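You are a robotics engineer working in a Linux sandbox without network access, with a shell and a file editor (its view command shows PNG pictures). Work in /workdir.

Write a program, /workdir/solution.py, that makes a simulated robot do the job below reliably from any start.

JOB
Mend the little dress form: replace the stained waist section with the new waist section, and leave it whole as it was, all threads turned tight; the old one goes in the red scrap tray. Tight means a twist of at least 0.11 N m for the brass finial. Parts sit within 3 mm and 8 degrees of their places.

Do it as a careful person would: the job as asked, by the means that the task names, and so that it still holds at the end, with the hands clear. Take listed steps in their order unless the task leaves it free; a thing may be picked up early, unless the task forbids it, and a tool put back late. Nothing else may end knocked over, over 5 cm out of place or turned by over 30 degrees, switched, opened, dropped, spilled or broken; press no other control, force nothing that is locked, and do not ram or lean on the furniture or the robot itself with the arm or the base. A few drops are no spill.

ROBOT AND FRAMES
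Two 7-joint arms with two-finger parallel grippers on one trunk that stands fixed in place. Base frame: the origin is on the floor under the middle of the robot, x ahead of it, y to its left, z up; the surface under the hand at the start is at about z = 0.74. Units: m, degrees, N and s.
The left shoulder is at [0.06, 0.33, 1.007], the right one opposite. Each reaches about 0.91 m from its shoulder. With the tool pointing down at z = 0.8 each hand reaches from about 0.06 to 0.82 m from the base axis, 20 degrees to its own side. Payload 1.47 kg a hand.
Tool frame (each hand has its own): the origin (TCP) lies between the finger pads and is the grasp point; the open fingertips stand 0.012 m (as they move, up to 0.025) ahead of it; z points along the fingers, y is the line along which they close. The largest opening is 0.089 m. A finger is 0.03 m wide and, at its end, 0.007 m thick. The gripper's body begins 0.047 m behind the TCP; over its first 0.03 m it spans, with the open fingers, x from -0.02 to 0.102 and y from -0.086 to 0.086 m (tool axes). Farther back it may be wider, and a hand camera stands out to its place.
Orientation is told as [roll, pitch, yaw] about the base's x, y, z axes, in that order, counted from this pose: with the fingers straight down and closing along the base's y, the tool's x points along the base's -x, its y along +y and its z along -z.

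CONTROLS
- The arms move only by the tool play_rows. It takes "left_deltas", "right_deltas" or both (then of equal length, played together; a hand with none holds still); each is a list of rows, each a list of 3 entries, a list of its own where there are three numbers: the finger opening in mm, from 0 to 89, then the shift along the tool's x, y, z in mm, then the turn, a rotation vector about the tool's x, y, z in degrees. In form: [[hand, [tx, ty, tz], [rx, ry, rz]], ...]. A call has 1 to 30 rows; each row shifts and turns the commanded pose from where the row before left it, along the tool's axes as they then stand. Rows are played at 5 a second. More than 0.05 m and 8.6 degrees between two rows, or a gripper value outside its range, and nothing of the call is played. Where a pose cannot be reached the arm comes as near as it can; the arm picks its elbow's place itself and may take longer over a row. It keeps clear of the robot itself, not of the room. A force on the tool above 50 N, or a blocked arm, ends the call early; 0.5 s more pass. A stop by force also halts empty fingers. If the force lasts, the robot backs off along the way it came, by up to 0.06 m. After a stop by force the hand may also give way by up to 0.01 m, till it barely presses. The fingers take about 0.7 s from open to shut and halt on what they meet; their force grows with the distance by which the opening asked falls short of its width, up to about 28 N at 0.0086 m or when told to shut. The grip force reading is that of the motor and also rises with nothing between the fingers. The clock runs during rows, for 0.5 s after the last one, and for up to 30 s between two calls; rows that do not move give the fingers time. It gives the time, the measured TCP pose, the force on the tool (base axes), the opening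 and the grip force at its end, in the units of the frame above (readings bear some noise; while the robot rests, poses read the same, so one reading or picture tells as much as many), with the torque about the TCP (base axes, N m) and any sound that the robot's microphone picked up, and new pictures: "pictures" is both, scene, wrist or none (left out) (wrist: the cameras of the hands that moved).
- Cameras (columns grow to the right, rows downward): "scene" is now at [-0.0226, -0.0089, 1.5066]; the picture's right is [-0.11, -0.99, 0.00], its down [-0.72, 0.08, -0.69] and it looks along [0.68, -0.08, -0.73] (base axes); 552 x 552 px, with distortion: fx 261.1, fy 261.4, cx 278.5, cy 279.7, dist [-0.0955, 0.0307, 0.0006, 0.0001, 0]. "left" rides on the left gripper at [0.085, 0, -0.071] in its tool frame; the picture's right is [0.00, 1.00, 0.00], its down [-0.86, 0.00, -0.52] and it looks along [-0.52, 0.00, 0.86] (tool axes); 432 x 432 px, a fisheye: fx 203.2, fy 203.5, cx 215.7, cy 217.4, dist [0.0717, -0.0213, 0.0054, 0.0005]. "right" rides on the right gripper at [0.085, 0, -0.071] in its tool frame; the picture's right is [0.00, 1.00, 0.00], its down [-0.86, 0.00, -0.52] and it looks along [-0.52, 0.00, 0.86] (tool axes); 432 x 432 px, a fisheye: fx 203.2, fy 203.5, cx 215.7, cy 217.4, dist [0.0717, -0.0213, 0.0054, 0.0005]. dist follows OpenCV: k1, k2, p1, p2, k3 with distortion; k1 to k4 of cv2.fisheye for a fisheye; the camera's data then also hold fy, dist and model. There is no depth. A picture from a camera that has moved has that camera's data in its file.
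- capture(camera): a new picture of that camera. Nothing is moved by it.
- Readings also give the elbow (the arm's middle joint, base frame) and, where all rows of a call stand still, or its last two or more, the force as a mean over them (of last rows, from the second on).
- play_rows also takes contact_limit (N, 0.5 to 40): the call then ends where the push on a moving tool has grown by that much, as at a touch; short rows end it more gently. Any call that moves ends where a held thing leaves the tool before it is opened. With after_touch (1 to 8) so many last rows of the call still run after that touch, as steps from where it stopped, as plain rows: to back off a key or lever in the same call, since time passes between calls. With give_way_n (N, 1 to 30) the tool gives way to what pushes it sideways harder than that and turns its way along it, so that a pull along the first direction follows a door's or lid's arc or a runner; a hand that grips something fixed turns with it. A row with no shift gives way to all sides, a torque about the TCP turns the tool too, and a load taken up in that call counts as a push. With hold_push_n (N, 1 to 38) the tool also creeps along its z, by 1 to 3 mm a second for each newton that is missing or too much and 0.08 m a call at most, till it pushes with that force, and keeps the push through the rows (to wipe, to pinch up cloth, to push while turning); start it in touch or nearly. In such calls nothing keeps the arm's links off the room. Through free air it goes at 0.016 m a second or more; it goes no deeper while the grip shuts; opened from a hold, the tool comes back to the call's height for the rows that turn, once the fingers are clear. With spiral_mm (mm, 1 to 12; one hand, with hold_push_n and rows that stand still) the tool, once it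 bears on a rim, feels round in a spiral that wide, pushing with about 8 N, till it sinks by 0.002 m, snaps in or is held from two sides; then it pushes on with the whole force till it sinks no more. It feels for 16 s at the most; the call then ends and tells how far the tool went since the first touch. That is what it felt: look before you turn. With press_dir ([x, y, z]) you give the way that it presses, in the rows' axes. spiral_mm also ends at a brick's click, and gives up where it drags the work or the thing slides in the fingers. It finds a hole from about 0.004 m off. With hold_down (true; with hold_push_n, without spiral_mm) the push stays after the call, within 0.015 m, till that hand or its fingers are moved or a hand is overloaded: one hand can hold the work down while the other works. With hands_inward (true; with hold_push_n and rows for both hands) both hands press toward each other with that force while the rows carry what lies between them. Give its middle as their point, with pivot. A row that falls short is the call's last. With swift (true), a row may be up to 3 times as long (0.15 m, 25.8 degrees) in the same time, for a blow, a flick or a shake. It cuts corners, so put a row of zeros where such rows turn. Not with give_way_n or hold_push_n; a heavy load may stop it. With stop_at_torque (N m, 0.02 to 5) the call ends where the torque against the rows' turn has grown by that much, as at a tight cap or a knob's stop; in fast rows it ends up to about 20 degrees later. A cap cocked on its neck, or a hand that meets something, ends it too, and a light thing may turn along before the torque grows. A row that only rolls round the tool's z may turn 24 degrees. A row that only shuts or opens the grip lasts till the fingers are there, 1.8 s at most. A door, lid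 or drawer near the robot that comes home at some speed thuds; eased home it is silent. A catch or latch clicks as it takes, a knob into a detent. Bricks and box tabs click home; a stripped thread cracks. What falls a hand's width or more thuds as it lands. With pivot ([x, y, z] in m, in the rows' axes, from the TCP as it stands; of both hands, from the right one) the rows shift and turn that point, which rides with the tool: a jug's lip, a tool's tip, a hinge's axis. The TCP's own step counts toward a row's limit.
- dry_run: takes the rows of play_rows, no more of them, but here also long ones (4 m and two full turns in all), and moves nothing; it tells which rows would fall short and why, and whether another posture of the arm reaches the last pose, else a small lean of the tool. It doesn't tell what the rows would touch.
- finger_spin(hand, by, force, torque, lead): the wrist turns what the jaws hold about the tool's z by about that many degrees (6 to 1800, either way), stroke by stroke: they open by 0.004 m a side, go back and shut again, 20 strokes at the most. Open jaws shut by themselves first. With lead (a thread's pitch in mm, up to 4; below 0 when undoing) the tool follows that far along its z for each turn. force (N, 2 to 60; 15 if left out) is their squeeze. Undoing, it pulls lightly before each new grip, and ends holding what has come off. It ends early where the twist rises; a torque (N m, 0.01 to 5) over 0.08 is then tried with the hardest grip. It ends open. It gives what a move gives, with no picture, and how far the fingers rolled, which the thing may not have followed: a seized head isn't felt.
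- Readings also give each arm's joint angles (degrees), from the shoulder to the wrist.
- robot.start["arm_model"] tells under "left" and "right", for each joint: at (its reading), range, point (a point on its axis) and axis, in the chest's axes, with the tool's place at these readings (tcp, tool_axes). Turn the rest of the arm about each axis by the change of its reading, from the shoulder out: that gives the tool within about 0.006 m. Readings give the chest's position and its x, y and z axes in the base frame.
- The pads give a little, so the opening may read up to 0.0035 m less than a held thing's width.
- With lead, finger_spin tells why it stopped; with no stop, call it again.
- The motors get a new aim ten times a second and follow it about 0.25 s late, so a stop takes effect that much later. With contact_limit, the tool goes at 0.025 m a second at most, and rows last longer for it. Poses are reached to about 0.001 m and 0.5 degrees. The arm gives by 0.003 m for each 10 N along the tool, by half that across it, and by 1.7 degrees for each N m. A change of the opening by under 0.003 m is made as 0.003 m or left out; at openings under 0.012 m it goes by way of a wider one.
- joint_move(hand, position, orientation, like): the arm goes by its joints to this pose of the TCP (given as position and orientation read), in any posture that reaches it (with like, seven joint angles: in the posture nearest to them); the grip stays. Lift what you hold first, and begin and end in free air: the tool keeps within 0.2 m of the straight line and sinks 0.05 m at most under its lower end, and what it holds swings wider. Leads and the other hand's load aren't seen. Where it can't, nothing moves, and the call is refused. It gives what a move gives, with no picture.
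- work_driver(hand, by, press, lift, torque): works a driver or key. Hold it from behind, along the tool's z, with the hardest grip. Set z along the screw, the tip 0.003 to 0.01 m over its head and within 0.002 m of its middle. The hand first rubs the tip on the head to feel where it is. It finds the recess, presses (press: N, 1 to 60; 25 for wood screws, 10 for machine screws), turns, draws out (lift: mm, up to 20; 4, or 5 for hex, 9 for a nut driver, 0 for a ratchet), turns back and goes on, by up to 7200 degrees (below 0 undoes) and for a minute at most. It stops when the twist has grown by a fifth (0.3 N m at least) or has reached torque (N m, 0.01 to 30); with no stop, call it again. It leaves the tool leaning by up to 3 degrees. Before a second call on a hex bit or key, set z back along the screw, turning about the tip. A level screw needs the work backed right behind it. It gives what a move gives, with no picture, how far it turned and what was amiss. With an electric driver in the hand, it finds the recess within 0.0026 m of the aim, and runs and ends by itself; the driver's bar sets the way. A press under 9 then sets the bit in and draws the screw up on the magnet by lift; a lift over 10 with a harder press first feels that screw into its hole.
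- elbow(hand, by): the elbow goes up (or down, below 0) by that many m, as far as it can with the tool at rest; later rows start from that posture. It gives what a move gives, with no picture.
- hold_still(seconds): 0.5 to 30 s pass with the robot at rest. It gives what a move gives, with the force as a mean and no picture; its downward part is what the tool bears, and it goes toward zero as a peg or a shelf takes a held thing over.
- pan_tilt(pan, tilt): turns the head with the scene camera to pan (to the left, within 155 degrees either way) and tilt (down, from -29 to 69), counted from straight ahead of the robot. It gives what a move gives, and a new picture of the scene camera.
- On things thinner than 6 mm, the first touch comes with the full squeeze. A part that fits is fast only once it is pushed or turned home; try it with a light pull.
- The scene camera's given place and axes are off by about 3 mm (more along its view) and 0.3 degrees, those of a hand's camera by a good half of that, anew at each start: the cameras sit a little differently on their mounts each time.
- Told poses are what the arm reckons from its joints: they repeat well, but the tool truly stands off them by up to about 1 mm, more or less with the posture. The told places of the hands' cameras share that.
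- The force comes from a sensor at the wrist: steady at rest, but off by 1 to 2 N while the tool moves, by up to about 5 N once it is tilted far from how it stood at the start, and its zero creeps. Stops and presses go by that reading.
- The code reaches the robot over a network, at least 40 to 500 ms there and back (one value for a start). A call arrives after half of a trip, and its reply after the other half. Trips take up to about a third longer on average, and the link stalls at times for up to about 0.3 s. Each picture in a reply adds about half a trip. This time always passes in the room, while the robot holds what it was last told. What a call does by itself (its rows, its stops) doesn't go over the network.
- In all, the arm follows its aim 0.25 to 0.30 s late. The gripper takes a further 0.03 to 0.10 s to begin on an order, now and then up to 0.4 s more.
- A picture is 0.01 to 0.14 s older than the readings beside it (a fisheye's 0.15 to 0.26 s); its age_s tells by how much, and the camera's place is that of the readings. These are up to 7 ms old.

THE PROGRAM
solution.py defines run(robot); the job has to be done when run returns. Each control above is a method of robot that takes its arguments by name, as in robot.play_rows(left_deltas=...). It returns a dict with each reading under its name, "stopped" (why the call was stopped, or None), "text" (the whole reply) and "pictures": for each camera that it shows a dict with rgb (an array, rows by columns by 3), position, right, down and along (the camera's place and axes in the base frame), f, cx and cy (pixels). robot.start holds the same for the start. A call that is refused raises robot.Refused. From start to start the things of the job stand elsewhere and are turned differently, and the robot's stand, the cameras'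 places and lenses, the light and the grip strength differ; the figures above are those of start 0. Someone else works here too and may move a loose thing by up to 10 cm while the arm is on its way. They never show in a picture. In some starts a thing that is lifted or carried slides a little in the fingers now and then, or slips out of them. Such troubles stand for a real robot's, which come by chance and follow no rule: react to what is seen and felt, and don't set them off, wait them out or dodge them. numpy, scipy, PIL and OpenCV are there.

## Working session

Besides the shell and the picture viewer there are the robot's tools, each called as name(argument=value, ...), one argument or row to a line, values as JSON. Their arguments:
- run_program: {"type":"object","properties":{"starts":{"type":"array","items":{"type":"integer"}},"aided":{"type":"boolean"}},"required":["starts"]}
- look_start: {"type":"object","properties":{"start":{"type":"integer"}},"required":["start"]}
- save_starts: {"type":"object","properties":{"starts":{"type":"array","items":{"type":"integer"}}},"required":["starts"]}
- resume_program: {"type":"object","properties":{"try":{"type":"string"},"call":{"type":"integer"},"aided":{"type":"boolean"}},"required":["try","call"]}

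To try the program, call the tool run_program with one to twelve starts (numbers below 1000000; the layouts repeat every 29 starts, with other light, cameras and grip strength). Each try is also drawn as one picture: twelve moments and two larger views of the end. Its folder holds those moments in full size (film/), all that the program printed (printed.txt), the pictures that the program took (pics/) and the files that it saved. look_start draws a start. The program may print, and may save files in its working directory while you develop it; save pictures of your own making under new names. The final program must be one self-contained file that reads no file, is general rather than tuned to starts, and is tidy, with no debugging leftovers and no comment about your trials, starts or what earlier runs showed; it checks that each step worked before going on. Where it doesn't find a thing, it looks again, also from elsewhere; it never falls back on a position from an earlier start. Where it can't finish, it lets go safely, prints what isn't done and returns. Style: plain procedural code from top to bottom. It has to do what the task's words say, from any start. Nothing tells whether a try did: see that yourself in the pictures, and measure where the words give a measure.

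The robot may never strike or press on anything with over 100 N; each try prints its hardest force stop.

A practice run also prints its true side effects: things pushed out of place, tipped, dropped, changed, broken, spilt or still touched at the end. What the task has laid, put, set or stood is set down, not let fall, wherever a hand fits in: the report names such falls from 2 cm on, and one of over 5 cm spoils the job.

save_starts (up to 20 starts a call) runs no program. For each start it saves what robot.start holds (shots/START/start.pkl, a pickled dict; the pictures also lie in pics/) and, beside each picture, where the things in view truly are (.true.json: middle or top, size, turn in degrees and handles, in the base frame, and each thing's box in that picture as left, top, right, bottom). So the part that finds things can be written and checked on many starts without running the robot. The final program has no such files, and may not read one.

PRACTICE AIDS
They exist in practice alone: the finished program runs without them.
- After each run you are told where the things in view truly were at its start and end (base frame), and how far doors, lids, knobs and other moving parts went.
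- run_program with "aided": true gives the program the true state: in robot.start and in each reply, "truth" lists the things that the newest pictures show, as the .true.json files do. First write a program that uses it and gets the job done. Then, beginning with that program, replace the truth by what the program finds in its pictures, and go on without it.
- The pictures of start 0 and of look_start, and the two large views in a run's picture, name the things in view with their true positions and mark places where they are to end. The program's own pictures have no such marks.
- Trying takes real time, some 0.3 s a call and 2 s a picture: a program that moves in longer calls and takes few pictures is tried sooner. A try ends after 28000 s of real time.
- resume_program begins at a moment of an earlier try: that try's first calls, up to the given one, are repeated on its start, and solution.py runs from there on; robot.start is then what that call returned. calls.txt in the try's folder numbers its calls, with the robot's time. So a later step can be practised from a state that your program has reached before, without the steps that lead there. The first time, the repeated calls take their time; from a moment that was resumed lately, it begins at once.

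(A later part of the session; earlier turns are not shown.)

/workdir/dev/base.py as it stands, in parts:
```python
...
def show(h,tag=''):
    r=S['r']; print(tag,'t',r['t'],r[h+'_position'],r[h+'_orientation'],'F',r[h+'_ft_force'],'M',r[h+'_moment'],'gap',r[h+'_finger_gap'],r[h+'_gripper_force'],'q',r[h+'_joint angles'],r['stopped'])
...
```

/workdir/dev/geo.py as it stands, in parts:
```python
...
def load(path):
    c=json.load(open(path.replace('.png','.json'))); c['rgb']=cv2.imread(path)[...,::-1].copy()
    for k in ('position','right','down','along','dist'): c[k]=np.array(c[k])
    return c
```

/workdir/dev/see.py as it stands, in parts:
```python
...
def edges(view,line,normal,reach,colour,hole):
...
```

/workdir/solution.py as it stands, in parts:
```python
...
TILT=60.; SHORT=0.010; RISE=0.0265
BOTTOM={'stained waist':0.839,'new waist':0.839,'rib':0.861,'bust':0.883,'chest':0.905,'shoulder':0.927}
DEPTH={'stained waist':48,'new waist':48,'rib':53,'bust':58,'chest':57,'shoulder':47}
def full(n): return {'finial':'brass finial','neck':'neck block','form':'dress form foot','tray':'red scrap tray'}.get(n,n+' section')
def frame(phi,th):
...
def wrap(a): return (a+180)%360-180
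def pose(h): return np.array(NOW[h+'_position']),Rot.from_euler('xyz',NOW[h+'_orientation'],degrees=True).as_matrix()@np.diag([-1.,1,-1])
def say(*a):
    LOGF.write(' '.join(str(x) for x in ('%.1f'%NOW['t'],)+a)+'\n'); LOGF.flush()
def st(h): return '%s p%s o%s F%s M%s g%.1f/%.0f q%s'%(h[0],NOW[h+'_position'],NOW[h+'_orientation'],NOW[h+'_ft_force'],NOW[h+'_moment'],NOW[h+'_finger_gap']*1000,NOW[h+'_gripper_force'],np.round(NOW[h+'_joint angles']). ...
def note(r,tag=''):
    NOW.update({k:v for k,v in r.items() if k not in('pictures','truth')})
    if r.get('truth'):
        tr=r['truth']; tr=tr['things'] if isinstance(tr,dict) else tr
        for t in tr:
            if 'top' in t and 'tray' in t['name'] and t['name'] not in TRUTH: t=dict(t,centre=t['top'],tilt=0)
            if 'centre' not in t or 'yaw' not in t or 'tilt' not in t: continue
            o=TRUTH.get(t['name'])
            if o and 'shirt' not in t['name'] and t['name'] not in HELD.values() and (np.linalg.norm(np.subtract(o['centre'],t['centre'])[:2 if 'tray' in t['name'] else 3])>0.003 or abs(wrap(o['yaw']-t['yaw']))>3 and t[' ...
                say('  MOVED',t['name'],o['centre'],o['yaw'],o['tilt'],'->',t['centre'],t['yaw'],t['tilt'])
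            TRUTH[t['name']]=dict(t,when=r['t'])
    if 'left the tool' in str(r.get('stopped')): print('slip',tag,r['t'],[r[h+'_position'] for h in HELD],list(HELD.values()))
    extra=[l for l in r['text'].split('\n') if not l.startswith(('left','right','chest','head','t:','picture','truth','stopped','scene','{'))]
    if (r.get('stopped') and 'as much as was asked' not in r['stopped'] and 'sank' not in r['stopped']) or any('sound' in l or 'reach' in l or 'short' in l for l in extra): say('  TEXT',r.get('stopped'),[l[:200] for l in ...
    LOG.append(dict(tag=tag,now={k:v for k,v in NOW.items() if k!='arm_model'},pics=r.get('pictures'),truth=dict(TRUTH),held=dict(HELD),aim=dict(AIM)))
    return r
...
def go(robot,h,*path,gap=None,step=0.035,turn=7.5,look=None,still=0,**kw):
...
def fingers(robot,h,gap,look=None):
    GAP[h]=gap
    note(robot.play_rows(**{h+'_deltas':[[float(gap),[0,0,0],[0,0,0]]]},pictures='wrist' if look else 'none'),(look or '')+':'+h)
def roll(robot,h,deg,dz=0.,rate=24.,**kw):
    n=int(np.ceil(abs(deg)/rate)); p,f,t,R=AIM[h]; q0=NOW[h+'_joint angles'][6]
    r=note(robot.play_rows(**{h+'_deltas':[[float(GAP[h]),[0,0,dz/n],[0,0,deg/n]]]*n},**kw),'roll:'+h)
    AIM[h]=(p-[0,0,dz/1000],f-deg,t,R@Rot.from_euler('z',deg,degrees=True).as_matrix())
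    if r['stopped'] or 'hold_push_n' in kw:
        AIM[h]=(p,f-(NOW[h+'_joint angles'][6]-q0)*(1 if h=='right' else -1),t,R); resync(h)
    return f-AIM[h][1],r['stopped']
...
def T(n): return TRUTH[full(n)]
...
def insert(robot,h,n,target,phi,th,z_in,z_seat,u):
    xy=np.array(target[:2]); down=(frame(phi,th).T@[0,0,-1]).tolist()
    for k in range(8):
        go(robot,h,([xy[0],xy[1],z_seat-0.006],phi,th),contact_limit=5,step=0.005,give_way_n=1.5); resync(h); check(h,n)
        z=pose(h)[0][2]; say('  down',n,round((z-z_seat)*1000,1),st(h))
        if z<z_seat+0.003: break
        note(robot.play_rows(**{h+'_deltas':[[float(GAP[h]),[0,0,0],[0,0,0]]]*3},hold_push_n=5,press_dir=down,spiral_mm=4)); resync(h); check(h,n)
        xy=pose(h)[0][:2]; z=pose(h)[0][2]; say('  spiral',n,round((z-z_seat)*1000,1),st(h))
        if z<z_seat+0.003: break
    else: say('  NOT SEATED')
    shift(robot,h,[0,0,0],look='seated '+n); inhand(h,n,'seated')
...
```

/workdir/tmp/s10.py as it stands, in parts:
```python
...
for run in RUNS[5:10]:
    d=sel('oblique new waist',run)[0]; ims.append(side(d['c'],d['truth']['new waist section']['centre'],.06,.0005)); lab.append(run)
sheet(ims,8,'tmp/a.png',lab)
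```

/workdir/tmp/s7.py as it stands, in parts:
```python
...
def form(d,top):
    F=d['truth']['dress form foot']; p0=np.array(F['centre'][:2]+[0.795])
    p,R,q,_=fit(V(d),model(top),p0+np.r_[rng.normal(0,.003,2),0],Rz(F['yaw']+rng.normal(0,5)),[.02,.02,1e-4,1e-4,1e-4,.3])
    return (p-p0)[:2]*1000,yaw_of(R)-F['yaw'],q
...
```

```bash
cd /workdir && cat > dev/main.py <<'E'
"""Mend the little dress form.

The finial is unscrewed, the parts above the waist are lifted off the post and laid in a row,
the stained waist goes to the red tray, and the form is built up again on the new waist.
Everything is found with the hand cameras, by fitting the parts' outlines to the pictures.

A hand pose is (position, heading, tilt): the fingers point down at tilt 0 and lean towards
the heading as the tilt grows. A part's pose is (middle of its underside, axes).
"""
import cv2
import numpy as np
from scipy.ndimage import gaussian_filter1d
from scipy.spatial import cKDTree
from scipy.spatial.transform import Rotation

# Heights in m.
TABLE = 0.74
TRAY_FLOOR = 0.744
BODY_BASE = 0.795
BAR_TOP = 0.967
STUD_TOP = 0.981
THREAD_LENGTH = 0.006
SEAT = {'finial': 0.969, 'neck': 0.949, 'shoulder': 0.927, 'chest': 0.905, 'bust': 0.883,
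        'rib': 0.861, 'old waist': 0.839, 'new waist': 0.839}
UPPER_PARTS = ['finial', 'neck', 'shoulder', 'chest', 'bust', 'rib']
ROUND_PARTS = ['finial', 'neck']

# Shapes in mm. The body: height, half length, depth to the front, depth to the back.
BODY = [(0, 41.8, 26.2, 28.8), (11, 43, 26.3, 32.3), (22, 42.8, 26.4, 31.3), (33, 38.9, 25.3, 27.8),
        (44, 33.2, 23.2, 23.8), (55, 31.6, 22.1, 22), (66, 31.4, 22.5, 21.5), (77, 33.9, 23.8, 21.6),
        (88, 36.7, 29.2, 23.7), (99, 38, 33.5, 23.8), (110, 39.2, 32.1, 24.7), (121, 40, 27, 24.7),
        (132, 43, 22.8, 24), (138, 46.3, 20.6, 22.6), (143, 44.6, 19.2, 20.6), (148, 35, 17.6, 18.1),
        (154, 18.6, 14.4, 14.9)]
FINIAL = [(0, 13.4), (17.2, 13.45), (21, 6), (22, 5), (27.7, 7.6), (31.2, 5), (34, 2.3)]
NECK = [(0, 14.1), (10, 14.1), (20, 14.1)]

# Colours after white balance: warmth, greenness and how far each may stray.
COLOUR = {'cream': (0.42, 0.075, 0.2, 0.055), 'brown': (0.65, -0.055, 0.4, 0.06),
          'brass': (1.4, 0.35, 0.6, 0.17), 'red': (1.1, -0.5, 0.5, 0.25),
          'green': (-0.08, 0.17, 0.15, 0.09), 'grey': (0, 0, 0.14, 0.06)}

# How freely a fit may shift (m) and turn (rad) a shape, about the base's axes.
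STANDING = (0.02, 0.02, 1e-4, 1e-4, 1e-4, 0.4)
LEVEL = (0.01, 0.01, 0.003, 1e-4, 1e-4, 0.4)
ANY_WAY = (0.01, 0.01, 0.005, 0.15, 0.15, 0.15)
GOOD_FIT = 0.5

CELL = 0.0025
GRID = np.stack(np.meshgrid(np.arange(0.1, 0.95, CELL), np.arange(-0.6, 0.7, CELL), 0, indexing='ij'), -1)[:, :, 0]

SIDE = {'left': 1, 'right': -1}
SIDE_TILT = 60
SAFE_HEIGHT = 1.05
ROW = {'finial': 0.565, 'neck': 0.495, 'shoulder': 0.41, 'chest': 0.3, 'bust': 0.195, 'rib': 0.095,
       'old waist': 0, 'new waist': 0}
TIGHT = 0.18
TRIES = 6

READING = {}    # the robot's newest readings
GRIP = {}       # hand: the opening asked for, mm
LENS = {}       # hand: white balance and sideways mounting error of its camera
HELD = {}       # hand: name of the part it carries, and that part's pose in the tool's axes
PLACE = {}      # name: pose of a part that is off the form, as last seen
FORM = {}       # the form's pose, the parts on it and what is known of its post
BENCH = {}      # trays, free surface, the row and the hands' tasks


class Unfinished(Exception):
    """The job cannot go on."""


class Lost(Exception):
    """The part is not where it should be and has to be looked for."""


def up(height):
    return np.array([0, 0, height])


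def at_height(point, height):
    return np.array([point[0], point[1], height])


def towards(heading):
    return np.array([np.cos(np.radians(heading)), np.sin(np.radians(heading)), 0])


def bearing(vector):
    return np.degrees(np.arctan2(vector[1], vector[0]))


def wrap(angle):
    return (angle + 180) % 360 - 180


def apart(a, b):
    return np.linalg.norm(np.asarray(a)[..., :2] - np.asarray(b)[..., :2], axis=-1)


def turned(yaw, pitch=0):
    return Rotation.from_euler('yz', [pitch, yaw], degrees=True).as_matrix()


# ---------------------------------------------------------------- shapes

def ring(height, half, front, back, squareness):
    angle = np.linspace(0, 2 * np.pi, 48, endpoint=False)
    x, y = (np.sign(v) * np.abs(v) ** (2 / squareness) for v in (np.cos(angle), np.sin(angle)))
    return np.stack([half * x, np.where(y < 0, front, back) * y, np.full(48, height)], 1) / 1000


def body_rings(low, high):
    """The body's outlines between two heights, measured from the lower one."""
    low, high = (round((height - BODY_BASE) * 1000) for height in (low, high))
    return np.array([ring(z - low, *size, 2.35) for z, *size in BODY if low <= z <= high])


def shape_of(name):
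    if name == 'finial':
        rings, hole, colour = np.array([ring(z, r, r, r, 2) for z, r in FINIAL]), None, 'brass'
    elif name == 'neck':
        rings, hole, colour = np.array([ring(z, r, r, r, 2) for z, r in NECK]), ring(0, 8, 8, 8, 2), 'brown'
    else:
        rings, hole, colour = body_rings(SEAT[name], SEAT[name] + 0.022), ring(0, 7, 3.6, 3.6, 20), 'cream'
    front, back = rings[..., 1].min(), rings[..., 1].max()
    return {'rings': rings, 'hole': hole, 'colour': colour, 'height': rings[..., 2].max(),
            'width': (back - front) * 1000, 'middle': (back + front) / 2}


SHAPE = {name: shape_of(name) for name in SEAT}


def body_up_to(height):
    return {'rings': body_rings(BODY_BASE, height), 'hole': None, 'colour': 'cream'}


def centre_of(name, pose):
    return pose[0] + pose[1] @ [0, SHAPE[name]['middle'], SHAPE[name]['height'] / 2]


def points_of(name, pose):
    return SHAPE[name]['rings'].reshape(-1, 3) @ pose[1].T + pose[0]


# ---------------------------------------------------------------- pictures

def project(view, points):
    offset = points - view['position']
    x, y, z = offset @ view['right'], offset @ view['down'], offset @ view['along']
    radius = np.hypot(x, y) + 1e-12
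    angle = np.arctan2(radius, z)
    scale = angle * np.polyval([*view['dist'][3::-1], 1], angle ** 2) / radius
    return np.stack([view['cx'] + view['f'] * x * scale, view['cy'] + view['fy'] * y * scale], -1)


def sample(view, pixels):
    pixels = pixels.astype(np.float32)
    return cv2.remap(view['rgb'], pixels[..., 0], pixels[..., 1], cv2.INTER_LINEAR)


def from_above(view, height):
    return sample(view, project(view, GRID + up(height)))


def chroma(rgb):
    red, green, blue = np.moveaxis(np.log(rgb + 8), -1, 0)
    return red - blue, green - (red + blue) / 2


def likeness(rgb, colour):
    warmth, greenness = chroma(rgb)
    warm, green, warm_spread, green_spread = COLOUR[colour]
    return 1 / (1 + (((warmth - warm) / warm_spread) ** 2 + ((greenness - green) / green_spread) ** 2) ** 2 / 2)


def smooth(image, size):
    return cv2.blur(np.float32(image), (int(size / CELL) | 1,) * 2)


def view_of(picture, hand):
    """A picture with its highlights spread out and the grey table as white."""
    view = {key: np.array(picture[key], float)
            for key in ('position', 'right', 'down', 'along', 'f', 'fy', 'cx', 'cy', 'dist')}
    rgb = np.float32(picture['rgb'])
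    view['rgb'] = rgb + np.float32(0.013) * np.maximum(rgb - 190, 0) ** 2
    if hand not in LENS:
        rgb = from_above(view, TABLE)[(abs(GRID[..., 0] - 0.42) < 0.12) & (abs(GRID[..., 1]) < 0.45)]
        warmth, greenness = chroma(rgb)
        grey = np.median(rgb[(abs(warmth) < 0.3) & (abs(greenness) < 0.08) & (rgb.mean(1) > 70)], 0)
        LENS[hand] = {'white': grey.mean() / grey, 'shift': 0}
    view['rgb'] *= LENS[hand]['white']
    view['position'] += LENS[hand]['shift'] * view['right']
    return view


def outline(view, rings, count):
    """Pixels round the outline of a stack of rings, their outward normals and their places in space."""
    pixels = project(view, rings)
    corner, zoom = pixels.min((0, 1)), 400 / np.ptp(pixels, axis=(0, 1)).max()
    drawn = np.round((pixels - corner) * zoom + 2).astype(np.int32)
    mask = np.zeros((405, 405), np.uint8)
    for k in range(max(1, len(drawn) - 1)):
        cv2.fillConvexPoly(mask, cv2.convexHull(drawn[k:k + 2].reshape(-1, 2)), 1)
    line = max(cv2.findContours(mask, cv2.RETR_EXTERNAL, cv2.CHAIN_APPROX_NONE)[0], key=len)[:, 0].astype(float)
    chosen = np.linspace(0, len(line), count, endpoint=False).astype(int)
    tangent = gaussian_filter1d(line, 6, 0, order=1, mode='wrap')[chosen]
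    normal = tangent[:, ::-1] * [-1, 1] / (np.linalg.norm(tangent, axis=1, keepdims=True) + 1e-9)
    line = (gaussian_filter1d(line, 3, 0, mode='wrap')[chosen] - 2) / zoom + corner
    return line, normal, rings.reshape(-1, 3)[cKDTree(pixels.reshape(-1, 2)).query(line)[1]]


def find_edges(view, line, normal, reach, colour, contrast):
    """How far along each normal the colour ends, and how sure that is."""
    steps = np.arange(-reach - 2.5, reach + 2.6, 0.5)
    rgb = sample(view, line[:, None] + steps[:, None] * normal[:, None])
    like = likeness(gaussian_filter1d(rgb, 1, 1), colour)
    slope = gaussian_filter1d(rgb, 1.4, 1, order=1) * 4 / (rgb.mean((1, 2), keepdims=True) + 15)
    red, green, blue = np.moveaxis(slope, -1, 0)
    strength = np.sqrt(slope.mean(2) ** 2 + 4 * (red - blue) ** 2 + 4 * (2 * green - red - blue) ** 2)
    before, here, after = strength[:, 4:-6], strength[:, 5:-5], strength[:, 6:-4]
    merit = (here >= before) * (here > after) * here / (here + 0.25)
    merit *= (like[:, :-10] + 0.1) * (1.15 - contrast * like[:, 10:])
    best = np.arange(len(line)), (merit / (1 + (steps[5:-5] / (0.7 * reach)) ** 2)).argmax(1)
    between = (before - after)[best] / np.minimum((before - 2 * here + after)[best], -1e-6) / 4
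    return steps[best[1] + 5] + np.clip(between, -0.3, 0.3), np.minimum(merit[best] / 0.4, 1)


def fit(view, shape, pose, freedom, with_hole=True):
    """Move a shape till its outline lies on the picture's edges. Gives the pose and a quality from 0 to 1."""
    position, axes = pose
    freedom, total = np.array(freedom), np.zeros(6)
    size = np.ptp(project(view, shape['rings'] @ axes.T + position), axis=(0, 1)).max()
    for share in (0.15, 0.11, 0.08, 0.05, 0.03, 0.02, 0.015, 0.015):
        reach = float(np.clip(round(share * size), 2, 16))
        line, normal, places = outline(view, shape['rings'] @ axes.T + position, 100)
        found = [(normal, places, *find_edges(view, line, normal, reach, shape['colour'], 1))]
        if with_hole and shape['hole'] is not None and share <= 0.03 and abs(axes[2, 2]) > 0.7:
            rim = shape['hole'] + up(shape['height'] * (axes[2, 2] > 0))
            line, normal, places = outline(view, rim[None] @ axes.T + position, 24)
            found.append((-normal, places, *find_edges(view, line, -normal, reach, shape['colour'], 0.15)))
        normal, places, offset, sureness = map(np.concatenate, zip(*found))
        basis = np.eye(3)[:, None]
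        motions = np.concatenate([basis + 0 * places, np.cross(basis, places - position)]) * 1e-5
        effect = ((project(view, places + motions) - project(view, places)) * normal).sum(2).T * 1e5 * freedom
        step = np.zeros(6)
        for spread in (reach / 2, reach / 4, max(reach / 6, 0.4)):
            weighted = effect.T * sureness / (1 + ((offset - effect @ step) / spread) ** 2)
            step = np.linalg.solve(weighted @ effect + 2 * np.eye(6), weighted @ offset - 2 * total)
        total += step
        position = position + (step * freedom)[:3]
        axes = Rotation.from_rotvec((step * freedom)[3:]).as_matrix() @ axes
    return (position, axes), np.mean(sureness / (1 + ((offset - effect @ step) / 0.8) ** 2))


def best_of(fits):
    return max(fits, key=lambda result: result[1], default=(None, 0))


def stripe_vote(view, name, pose):
    """1 where the black stripe shows on the section's front, -1 where it is on its back, else 0."""
    waistline = SHAPE[name]['rings'][1]
    for face, depth in ((-1, waistline[:, 1].min()), (1, waistline[:, 1].max())):
        spots = np.array([[x, depth, waistline[0, 2]] for x in (-0.009, 0, 0.009)]) @ pose[1].T + pose[0]
        sight = view['position'] - spots[1]
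        if face * pose[1][:, 1] @ sight > 0.35 * np.linalg.norm(sight):
            left, middle, right = sample(view, project(view, spots)[None])[0].mean(1)
            return -face if middle < 0.65 * min(left, right) else face
    return 0


def floor_at(point):
    in_tray = apart(point, BENCH['tray']) < 0.075 or apart(point, BENCH['spares']) < 0.07
    return TRAY_FLOOR if in_tray else TABLE


def resting_poses(name, centre):
    """The ways in which a part can lie with its centre at this place."""
    if name in ROUND_PARTS:
        ways = [turned(BENCH['row yaw'])] + [turned(yaw, 90) for yaw in range(0, 360, 30)]
    else:
        ways = [turned(yaw, pitch) for yaw in range(0, 360, 30) for pitch in (0, 180)]
    for axes in ways:
        pose = (np.zeros(3), axes)
        yield at_height(centre - centre_of(name, pose), floor_at(centre) - points_of(name, pose)[:, 2].min()), axes


def spot_part(view, name, near, radius):
    """Fit the part to the patches of its colour on the table, the best fit first."""
    shape = SHAPE[name]
    like = smooth(likeness(from_above(view, TABLE + 0.016), shape['colour']), shape['width'] / 1000)
    like *= (apart(GRID, near) < radius) & (apart(GRID, FORM['pose'][0]) > 0.05) & BENCH['top']
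    for other, pose in PLACE.items():
        if other != name and SHAPE[other]['colour'] == shape['colour']:
            like *= apart(GRID, pose[0]) > 0.035
    found = []
    while like.max() > 0.35 and len(found) < 5:
        peak = GRID[np.unravel_index(like.argmax(), like.shape)]
        patch = (apart(GRID, peak) < 0.03) & (like > 0.8 * like.max())
        fits = [fit(view, shape, pose, LEVEL) for pose in resting_poses(name, GRID[patch].mean(0))]
        if name not in ROUND_PARTS:
            fits = [(pose, quality + 0.1 * min(stripe_vote(view, name, pose), 0) + 0.02 * (pose[1][2, 2] - 1))
                    for pose, quality in fits]
        found.append(best_of(fits))
        like *= apart(GRID, peak) > 0.05
    return sorted(found, key=lambda result: -result[1])


def spot_form(views):
    """The dark round foot with the cream body over it."""
    span = np.arange(-30, 31) * CELL
    radius = np.hypot(*np.meshgrid(span, span))
    inside, outside = abs(radius - 0.052) < 0.006, abs(radius - 0.068) < 0.006
    template = np.float32(outside / outside.sum() - inside / inside.sum())
    score = 0
    for view in views:
        rim = cv2.filter2D(np.log(from_above(view, TABLE + 0.004).mean(2) + 30), -1, template)
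        cream = smooth(likeness(from_above(view, BODY_BASE + 0.02), 'cream'), 0.06)
        score = score + np.maximum(rim, 0) * (cream + 0.1) * (GRID[..., 0] > 0.3)
    return GRID[np.unravel_index(score.argmax(), score.shape)] + up(BODY_BASE) if score.max() > 0.1 else None


def spot_tray(views):
    """The corners of the red tray's rim."""
    red = np.max([likeness(from_above(view, TABLE + 0.02), 'red') for view in views], 0) > 0.5
    count, labels, stats, _ = cv2.connectedComponentsWithStats(np.uint8(red))
    for k in 1 + np.argsort(-stats[1:, cv2.CC_STAT_AREA])[:2]:
        box = cv2.minAreaRect(np.float32(GRID[labels == k][:, :2]))
        if abs(min(box[1]) - 0.132) < 0.015 and abs(max(box[1]) - 0.152) < 0.015:
            return cv2.boxPoints(box).astype(float)
    return None


def map_table(views):
    """Where the table top is, and where it is bare."""
    bare = 0
    for view in views:
        rgb = from_above(view, TABLE)
        lit = rgb.mean(2) > 0.4 * np.percentile(rgb.mean(2), 75)
        bare = np.maximum(bare, lit * (likeness(rgb, 'grey') + likeness(rgb, 'green') > 0.5))
    BENCH['bare'] = smooth(bare, 0.03) > 0.8
    edge = GRID[(BENCH['bare'][:, abs(GRID[0, :, 1]) < 0.3].mean(1) > 0.6).argmax(), 0, 0] - 0.01
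    BENCH['edge'], BENCH['top'] = edge, GRID[..., 0] > edge


# ---------------------------------------------------------------- room for the hand

def tool_axes(heading, tilt):
    return turned(heading, -tilt) @ np.diag([1, -1, -1])


def cells(points):
    return np.clip(np.round((points[..., :2] - GRID[0, 0, :2]) / CELL).astype(int), 0, np.array(GRID.shape[:2]) - 1)


def height_map(without=None):
    """How high the things on the table stand, with a margin round them."""
    heights = np.where(~BENCH['bare'] & (GRID[..., 0] > BENCH['edge'] + 0.2), TABLE + 0.06, 0).astype(np.float32)
    heights[(apart(GRID, BENCH['tray']) < 0.12) | (apart(GRID, BENCH['spares']) < 0.1)] = 0
    cv2.polylines(heights, [cells(BENCH['rim'])[:, ::-1].astype(np.int32)], True, TABLE + 0.025, 2)
    for name, pose in PLACE.items():
        if name != without:
            points = points_of(name, pose)
            cv2.fillConvexPoly(heights, cv2.convexHull(cells(points)[:, ::-1].astype(np.int32)), points[:, 2].max())
    distance = apart(GRID, FORM['pose'][0])
    heights[distance < 0.1] = np.minimum(heights[distance < 0.1], TABLE + 0.025)
    heights[distance < 0.058] = SEAT['neck'] + 0.008
    heights[distance < 0.025] = 1.012
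    return cv2.dilate(heights, np.ones((3, 3)))


def hand_points(opening):
    """Points that fill the fingers, the gripper's body, the camera and the wrist, in the tool's axes."""
    half = opening / 2000
    boxes = [((-0.015, 0.015), (half, half + 0.01), (0, 0.02)), ((-0.015, 0.015), (half, half + 0.02), (-0.045, 0)),
             ((-0.02, 0.02), (0, 0.086), (-0.08, -0.047)), ((0.02, 0.11), (0, 0.035), (-0.11, -0.068)),
             ((-0.058, 0.04), (0, 0.04), (-0.12, -0.084)), ((-0.05, 0.05), (0, 0.05), (-0.3, -0.12))]
    points = np.vstack([np.stack(np.meshgrid(*(np.linspace(a, b, int((b - a) / 0.012) + 2) for a, b in box)), -1)
                        .reshape(-1, 3) for box in boxes])
    return np.vstack([points, points * [1, -1, 1]])


def is_clear(heights, points, poses):
    for position, heading, tilt in poses:
        placed = points @ tool_axes(heading, tilt).T + position
        if np.any(placed[:, 2] < heights[tuple(cells(placed).T)]):
            return False
    return True


def bulk(hand, opening):
    points = hand_points(opening)
    return np.vstack([points, points_of(*HELD[hand])]) if hand in HELD else points


# ---------------------------------------------------------------- moving

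def within_wrist(hand, heading):
    """The heading, counted within the one turn that this wrist can make."""
    return wrap(heading + 40 * SIDE[hand]) - 40 * SIDE[hand]


def measured_axes(hand):
    return Rotation.from_euler('xyz', READING[hand + '_orientation'], degrees=True).as_matrix() @ np.diag([-1, 1, -1])


def hand_pose(hand):
    axes = measured_axes(hand)
    heading = within_wrist(hand, bearing(axes[:, 1]) + 90)
    tilt = np.degrees(np.arctan2(axes[:, 2] @ towards(heading), -axes[2, 2]))
    return np.array(READING[hand + '_position']), heading, tilt


def raised(pose, height):
    return pose[0] + up(height), pose[1], pose[2]


def poses_along(start, path, step, turn):
    poses = []
    for goal in path:
        swing = np.hypot(goal[1] - start[1], goal[2] - start[2])
        count = int(max(np.linalg.norm(goal[0] - start[0]) / step, swing / turn)) + 1
        poses += [tuple(a + (b - a) * k / count for a, b in zip(start, goal)) for k in range(1, count + 1)]
        start = goal
    return poses


def rows_along(hand, path, step, turn):
    position, axes, rows = hand_pose(hand)[0], measured_axes(hand), []
    for goal, heading, tilt in poses_along(hand_pose(hand), path, step, turn):
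        goal_axes = tool_axes(heading, tilt)
        rows.append([GRIP[hand], (axes.T @ (goal - position) * 1000).tolist(),
                     Rotation.from_matrix(axes.T @ goal_axes).as_rotvec(degrees=True).tolist()])
        position, axes = goal, goal_axes
    return rows


def still(hand, count=1):
    return [[GRIP[hand], [0, 0, 0], [0, 0, 0]]] * count


def gap(hand):
    return READING[hand + '_finger_gap'] * 1000


def play(robot, hand, rows, **options):
    """Play rows; True if nothing stopped them. Raises Lost when a carried part leaves the fingers."""
    for first in range(0, len(rows), 30):
        READING.update(robot.play_rows(**{hand + '_deltas': rows[first:first + 30]}, **options))
        record(hand, options)  #DBG
        if hand in HELD and (gap(hand) < GRIP[hand] + 5 or 'left the tool' in str(READING['stopped'])):
            say('SLIP', HELD[hand][0], state(hand), loud=True)  #DBG
            del HELD[hand]
            raise Lost
        if READING['stopped']:
            return False
    return True


def move(robot, hand, *path, step=0.04, **options):
    """Go through these poses in straight lines; True if the last one is reached."""
    unhindered = play(robot, hand, rows_along(hand, path, step, 7), **options)
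    if unhindered and np.linalg.norm(hand_pose(hand)[0] - path[-1][0]) > 0.008: say('SHORT', path[-1], state(hand), loud=True)  #DBG
    return unhindered and np.linalg.norm(hand_pose(hand)[0] - path[-1][0]) < 0.008


def rise(robot, hand, height):
    move(robot, hand, raised(hand_pose(hand), height), step=0.02)


def settle(robot, hand, pose):
    for _ in range(3):
        if np.linalg.norm(hand_pose(hand)[0] - pose[0]) > 0.0006 or abs(hand_pose(hand)[1] - pose[1]) > 1:
            move(robot, hand, pose, step=0.01)


def set_grip(robot, hand, opening):
    GRIP[hand] = float(min(opening, 89))
    play(robot, hand, still(hand))


def route(hand, goal):
    """The lowest way to the goal that keeps the hand and its load off the things on the table."""
    start, heights, points = hand_pose(hand), height_map(), bulk(hand, max(gap(hand), GRIP[hand]))
    points = np.vstack([points, points + measured_axes(hand).T @ up(-0.01)])
    if is_clear(heights, points, poses_along(start, [goal], 0.015, 5)):
        return [goal]
    for level in (0.85, 0.95, SAFE_HEIGHT):
        first, last = (raised(pose, max(level - pose[0][2], 0)) for pose in (start, goal))
        if is_clear(heights, points, poses_along(first, [last], 0.015, 5)):
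            break
    return [first, last, goal]


def in_reach(robot, hand, *path):
    if any(abs(heading + 40 * SIDE[hand]) > 165 for _, heading, _ in path):
        return False
    rows = rows_along(hand, [*route(hand, path[0]), *path[1:]], 0.25, 40)
    return 'every row is in reach' in robot.dry_run(**{hand + '_deltas': rows[:30]})['text']


def rest(robot, hand):
    """Take the hand up and to its own side, out of the other's way."""
    pose = (np.array([0.36, 0.38 * SIDE[hand], 1.12]), -130 * SIDE[hand], 0)
    if np.linalg.norm(hand_pose(hand)[0] - pose[0]) > 0.02:
        move(robot, hand, *route(hand, pose))


def travel(robot, hand, goal):
    rest(robot, 'left' if hand == 'right' else 'right')
    for _ in range(2):
        if move(robot, hand, *route(hand, goal)):
            return
    raise Unfinished(f'the {hand} hand could not get to {goal[0].round(2)}')


def look(robot, hand):
    play(robot, hand, still(hand), pictures='wrist')
    return view_of(READING['pictures'][hand], hand)


# ---------------------------------------------------------------- finding things

def lookouts(hand, near):
    """High places from which the table can be overseen, the nearest first."""
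    poses = [(np.array([x, y, 1.09]), -170 * SIDE[hand], tilt)
             for x, y, tilt in ((0.42, 0.05, 0), (0.42, 0.3, 0), (0.42, -0.2, 0), (0.5, 0.15, -15), (0.36, -0.05, 20))]
    return sorted(poses[:3], key=lambda pose: apart(pose[0], near)) + poses[3:]


def survey(robot):
    """Find the form, the trays and the free part of the table."""
    views = [view_of(robot.start['pictures'][hand], hand) for hand in SIDE]
    for shift in ([0.05, 0.08, 0], [-0.08, 0.05, 0.03], [0.1, -0.08, 0], None):
        centre, rim = spot_form(views), spot_tray(views)
        if centre is not None and rim is not None:
            break
        if shift is None:
            raise Unfinished('the dress form or the red tray is not to be seen')
        position, heading, tilt = hand_pose('left')
        move(robot, 'left', (position + shift, heading, tilt))
        views.append(look(robot, 'left'))
    map_table(views)
    FORM.update(pose=(centre, turned(-90)), parts=['old waist', *UPPER_PARTS[::-1]], bias=[])
    BENCH.update(rim=rim, tray=rim.mean(0), spares=centre, turner='left' if centre[1] > 0 else 'right')
    green = np.max([smooth(likeness(from_above(view, TABLE + 0.008), 'green'), 0.11) for view in views], 0)
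    cream = np.max([smooth(likeness(from_above(view, TABLE + 0.022), 'cream'), 0.045) for view in views], 0)
    score = cream * green * (apart(GRID, centre) > 0.11)
    BENCH['spares'] = GRID[np.unravel_index(score.argmax(), score.shape)]
    say('survey', centre, BENCH['tray'], BENCH['spares'], BENCH['edge'])  #DBG


def body_top():
    return min(SEAT['neck'], SEAT[FORM['parts'][-1]] + 0.022) if FORM['parts'] else SEAT['new waist']


def see_form(view, afresh=False):
    """Update the form's pose from a picture; False if it does not show."""
    shape = body_up_to(body_top())
    pose, quality = fit(view, shape, FORM['pose'], STANDING)
    if afresh or quality < 0.6:
        centres = [centre for centre in (pose[0], spot_form([view])) if centre is not None]
        yaws = bearing(FORM['pose'][1][:, 0]) + (np.arange(0, 360, 30) if afresh else np.array([-25, 0, 25]))
        pose, quality = best_of(fit(view, shape, (centre, turned(yaw)), STANDING) for centre in centres for yaw in yaws)
    say('form', pose[0], round(bearing(pose[1][:, 0]), 1), 'q%.2f' % quality, true('form', pose))  #DBG
    if quality > 0.4:
        FORM['pose'] = pose
    return quality > 0.4


def watch_form(robot, hand, viewpoint, afresh=False):
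    """Go to the pose that viewpoint() gives and look at the form, till it is seen to stand still there."""
    for attempt in range(TRIES):
        before = FORM['pose']
        travel(robot, hand, viewpoint())
        view = look(robot, hand)
        if not see_form(view, afresh):
            travel(robot, hand, lookouts(hand, before[0])[attempt % 5])
            see_form(look(robot, hand), afresh)
        elif apart(before[0], FORM['pose'][0]) < 0.008 and before[1][:, 0] @ FORM['pose'][1][:, 0] > 0.995:
            return view
    raise Unfinished('the dress form is not to be seen standing')


def plan_row():
    """Choose the hand that carries the parts and the line on the table where they wait."""
    yaw = bearing(FORM['pose'][1][:, 0])
    hand = 'left' if wrap(2 * yaw + 184) > 0 else 'right'
    x = min(FORM['pose'][0][0] - 0.15, BENCH['tray'][0] - 0.16, 0.37)
    BENCH.update({'carrier': hand, 'row x': max(x, 0.32, BENCH['edge'] + 0.07), 'row yaw': 90 * np.sign(yaw),
                  'turn': 0 if yaw * SIDE[hand] < 0 else 180})
    say('row', BENCH['carrier'], BENCH['turner'], BENCH['row x'])  #DBG


def grip_on(hand, name, pose, heading, tilt):
    """The hand pose that takes an upright part, with the finger tips just above its underside."""
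    lean = np.radians(tilt)
    height = 0.0247 * np.cos(lean) + 0.015 * abs(np.sin(lean)) + 0.0012
    position = at_height(centre_of(name, pose), pose[0][2] + height) - 0.0115 * np.sin(lean) * towards(heading)
    return position, within_wrist(hand, heading), tilt


def side_grip(name, pose):
    return grip_on(BENCH['carrier'], name, pose, bearing(pose[1][:, 0]) + BENCH['turn'], SIDE_TILT)


def on_post(height):
    return at_height(FORM['pose'][0], height), FORM['pose'][1]


def over_post():
    position, heading, tilt = side_grip('neck', on_post(1.018))
    return position - 0.03 * towards(heading), heading, tilt


def beside_post():
    """From here the form shows past a part in the hand."""
    position, heading, tilt = side_grip('neck', on_post(STUD_TOP + 0.008))
    return position - 0.09 * towards(heading) - [0.11, 0, 0], heading, tilt


def height_on_post(view, name):
    """The height of the part's underside if it is on the post, else None."""
    if name not in ROUND_PARTS:
        without, with_it = (fit(view, body_up_to(SEAT[name] + extra), FORM['pose'], STANDING)[1] for extra in (0, 0.022))
        say('stack', name, 'q without %.2f with %.2f' % (without, with_it))  #DBG
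        if with_it > max(without, 0.45):
            return SEAT[name]
    heights = [SEAT[name] + THREAD_LENGTH * (name == 'finial')] if name in ROUND_PARTS else []
    heights += [height for height in (BAR_TOP, STUD_TOP) if height > SEAT[name] + 0.01]
    fits = [(height, fit(view, SHAPE[name], on_post(height), (0.002, 0.002, 0.001, 0.05, 0.05, 0.1), False))
            for height in heights]
    say('on post', name, [(h, (p[0] - on_post(h)[0]).round(4).tolist(), round(q, 2)) for h, (p, q) in fits])  #DBG
    height, quality = best_of((height, quality - 40 * np.linalg.norm(pose[0] - on_post(height)[0]))
                              for height, (pose, quality) in fits)
    return height if quality > 0.35 else None


def check_post(robot, name):
    """Look whether the part is on the post, and note how high."""
    if name in FORM['parts']:
        FORM['parts'].remove(name)
    FORM['height'] = height_on_post(watch_form(robot, BENCH['carrier'], beside_post), name)
    if FORM['height'] is not None:
        FORM['parts'].append(name)
    return FORM['height'] is not None


def inspect(robot, name, pose):
    """Look closely and slantwise at what may be the part, to tell how it lies."""
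    hand = 'left' if pose[0][1] > 0 else 'right'
    yaw = bearing(pose[1][:, 0])
    headings = sorted((within_wrist(hand, yaw + 90 * k) for k in (1, 3)), key=lambda heading: towards(heading)[0])
    for height in (0.87, 0.95, SAFE_HEIGHT):
        for heading in headings + [-170 * SIDE[hand]]:
            viewpoint = (at_height(pose[0] + 0.06 * towards(heading), height), heading, 0)
            if is_clear(height_map(), hand_points(89), [raised(viewpoint, -0.02)]) and in_reach(robot, hand, viewpoint):
                GRIP[hand] = 89.0
                travel(robot, hand, viewpoint)
                pose, quality = best_of(spot_part(look(robot, hand), name, pose[0], 0.06))
                say('inspect', name, describe(pose), 'q%.2f' % quality, true(name, pose))  #DBG
                if quality > GOOD_FIT:
                    PLACE[name] = pose
                return quality > GOOD_FIT
    return False


def search(robot, name, near):
    """Look over the table for a part, from one place after another."""
    PLACE.pop(name, None)
    hand = 'left' if near[1] > 0 else 'right'
    for viewpoint in lookouts(hand, near):
        travel(robot, hand, viewpoint)
        found = spot_part(look(robot, hand), name, near, 0.55)
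        say('search', name, [(describe(pose), round(quality, 2)) for pose, quality in found])  #DBG
        if any(quality > 0.35 and inspect(robot, name, pose) for pose, quality in found[:2]):
            return
    raise Unfinished(f'the {name} is not to be found')


def follow(view, name):
    """Update a part's place from a close picture; gives how far it has moved."""
    before = PLACE[name]
    pose, quality = fit(view, SHAPE[name], before, LEVEL)
    if quality < GOOD_FIT:
        pose, quality = best_of(spot_part(view, name, before[0], 0.14))
        if quality > GOOD_FIT and name not in ROUND_PARTS and pose[1][:, 0] @ before[1][:, 0] < 0.5:
            quality = 0
    say('follow', name, describe(pose), 'q%.2f' % quality, true(name, pose))  #DBG
    if quality < GOOD_FIT:
        raise Lost
    PLACE[name] = at_height(pose[0], pose[0][2] + floor_at(pose[0]) - points_of(name, pose)[:, 2].min()), pose[1]
    return apart(centre_of(name, pose), centre_of(name, before))


def held_pose(hand):
    position, axes = HELD[hand][1]
    return hand_pose(hand)[0] + measured_axes(hand) @ position, measured_axes(hand) @ axes


def hold(hand, name, pose):
    axes = measured_axes(hand)
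    HELD[hand] = name, (axes.T @ (pose[0] - hand_pose(hand)[0]), axes.T @ pose[1])


def see_held(view, hand):
    """Measure how the part sits in the fingers; False if that does not show."""
    name, expected = HELD[hand][0], held_pose(hand)
    ahead = 0.008 * towards(hand_pose(hand)[1])
    starts = [(expected[0] + shift, expected[1]) for shift in (0, ahead, -ahead, up(-0.008))]
    pose, quality = best_of(fit(view, SHAPE[name], start, ANY_WAY) for start in starts)
    lean = np.degrees(np.arccos(min(pose[1][2, 2], 1)))  #DBG
    if name in ROUND_PARTS:
        pose = pose[0], Rotation.align_vectors([pose[1][:, 2]], [expected[1][:, 2]])[0].as_matrix() @ expected[1]
    if pose[1][2, 2] > np.cos(np.radians(4)):
        level = turned(bearing(pose[1][:, 0]))
        pose = fit(view, SHAPE[name], (pose[0], level), LEVEL)[0][0], level
    say('held', name, 'moved', ((pose[0] - expected[0]) * 1000).round(1), 'lean %.1f q%.2f' % (lean, quality), true(name, pose))  #DBG
    if quality > 0.35:
        hold(hand, name, pose)
    return quality > 0.35


# ---------------------------------------------------------------- handling the parts

def opening_for(name):
    return min(SHAPE[name]['width'] + 25, 89.0)


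def close_on(robot, hand, name, pose):
    """Shut the fingers; True if what they meet is as wide as the part."""
    width = SHAPE[name]['width']
    set_grip(robot, hand, max(width - 16, 13))
    say('grip', name, state(hand))  #DBG
    if abs(gap(hand) - width) > 5:
        set_grip(robot, hand, opening_for(name))
        return False
    hold(hand, name, pose)
    return True


def release(robot, hand):
    name = HELD.pop(hand)[0]
    set_grip(robot, hand, opening_for(name))


def carrying_to(hand, goal, heading, tilt):
    """The hand pose that brings the held part's underside to the goal."""
    return goal - tool_axes(heading, tilt) @ HELD[hand][1][0], heading, tilt


def lowered_to(hand, point, heading, tilt):
    """The hand pose that rests the held part on the table with its centre over the point."""
    name, (position, axes) = HELD[hand]
    pose = tool_axes(heading, tilt) @ position, tool_axes(heading, tilt) @ axes
    lowest = points_of(name, pose)[:, 2].min()
    return at_height(point - centre_of(name, pose), floor_at(point) - lowest), heading, tilt


def row_poses(hand, tilt):
    """Hand poses that lay the held part on bare table, the nearest to its place in the row first."""
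    name, (_, axes) = HELD[hand]
    side = SIDE[BENCH['carrier']]
    heading = within_wrist(hand, BENCH['row yaw'] - bearing(tool_axes(0, tilt) @ axes[:, 1]) + 90)
    headings = [heading] if name not in ROUND_PARTS else [-90 * SIDE[hand], -30 * SIDE[hand]]
    slot = np.array([BENCH['row x'], 0.035 + side * (0.145 - ROW[name]), 0])
    shifts = [np.array([x, y, 0]) for x in (0, 0.04, -0.03, 0.08) for y in np.arange(-0.4, 0.41, 0.025)]
    bare, heights = smooth(BENCH['bare'], 0.08) > 0.9, height_map()
    later_grip = side_grip(name, (up(TABLE), turned(BENCH['row yaw'])))
    for shift in sorted(shifts, key=np.linalg.norm):
        point = slot + shift
        if (bare[tuple(cells(point))] and floor_at(point) == TABLE and heights[apart(GRID, point) < 0.035].max() == 0
                and is_clear(heights, hand_points(opening_for(name)), [(later_grip[0] + point, *later_grip[1:])])):
            yield from (lowered_to(hand, point, heading, tilt) for heading in headings)


def tray_poses(hand, tilt):
    """Hand poses that lay the held part in the middle of the red tray."""
    for swing in (0, -15, 15, -30, 30, -45, 45, 60, -60, 90, -90, 120, -120):
        yield lowered_to(hand, BENCH['tray'] @ np.eye(2, 3), (-45 if hand == 'left' else 70) + swing, tilt)


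def set_down(robot, hand, poses):
    """Lower the held part at the first of these hand poses that is free, till it touches, and let go."""
    name, heights, tried = HELD[hand][0], height_map(), []
    for pose in poses:
        if len(tried) == TRIES:
            break
        if any(apart(pose[0], other[0]) < 0.05 for other in tried):
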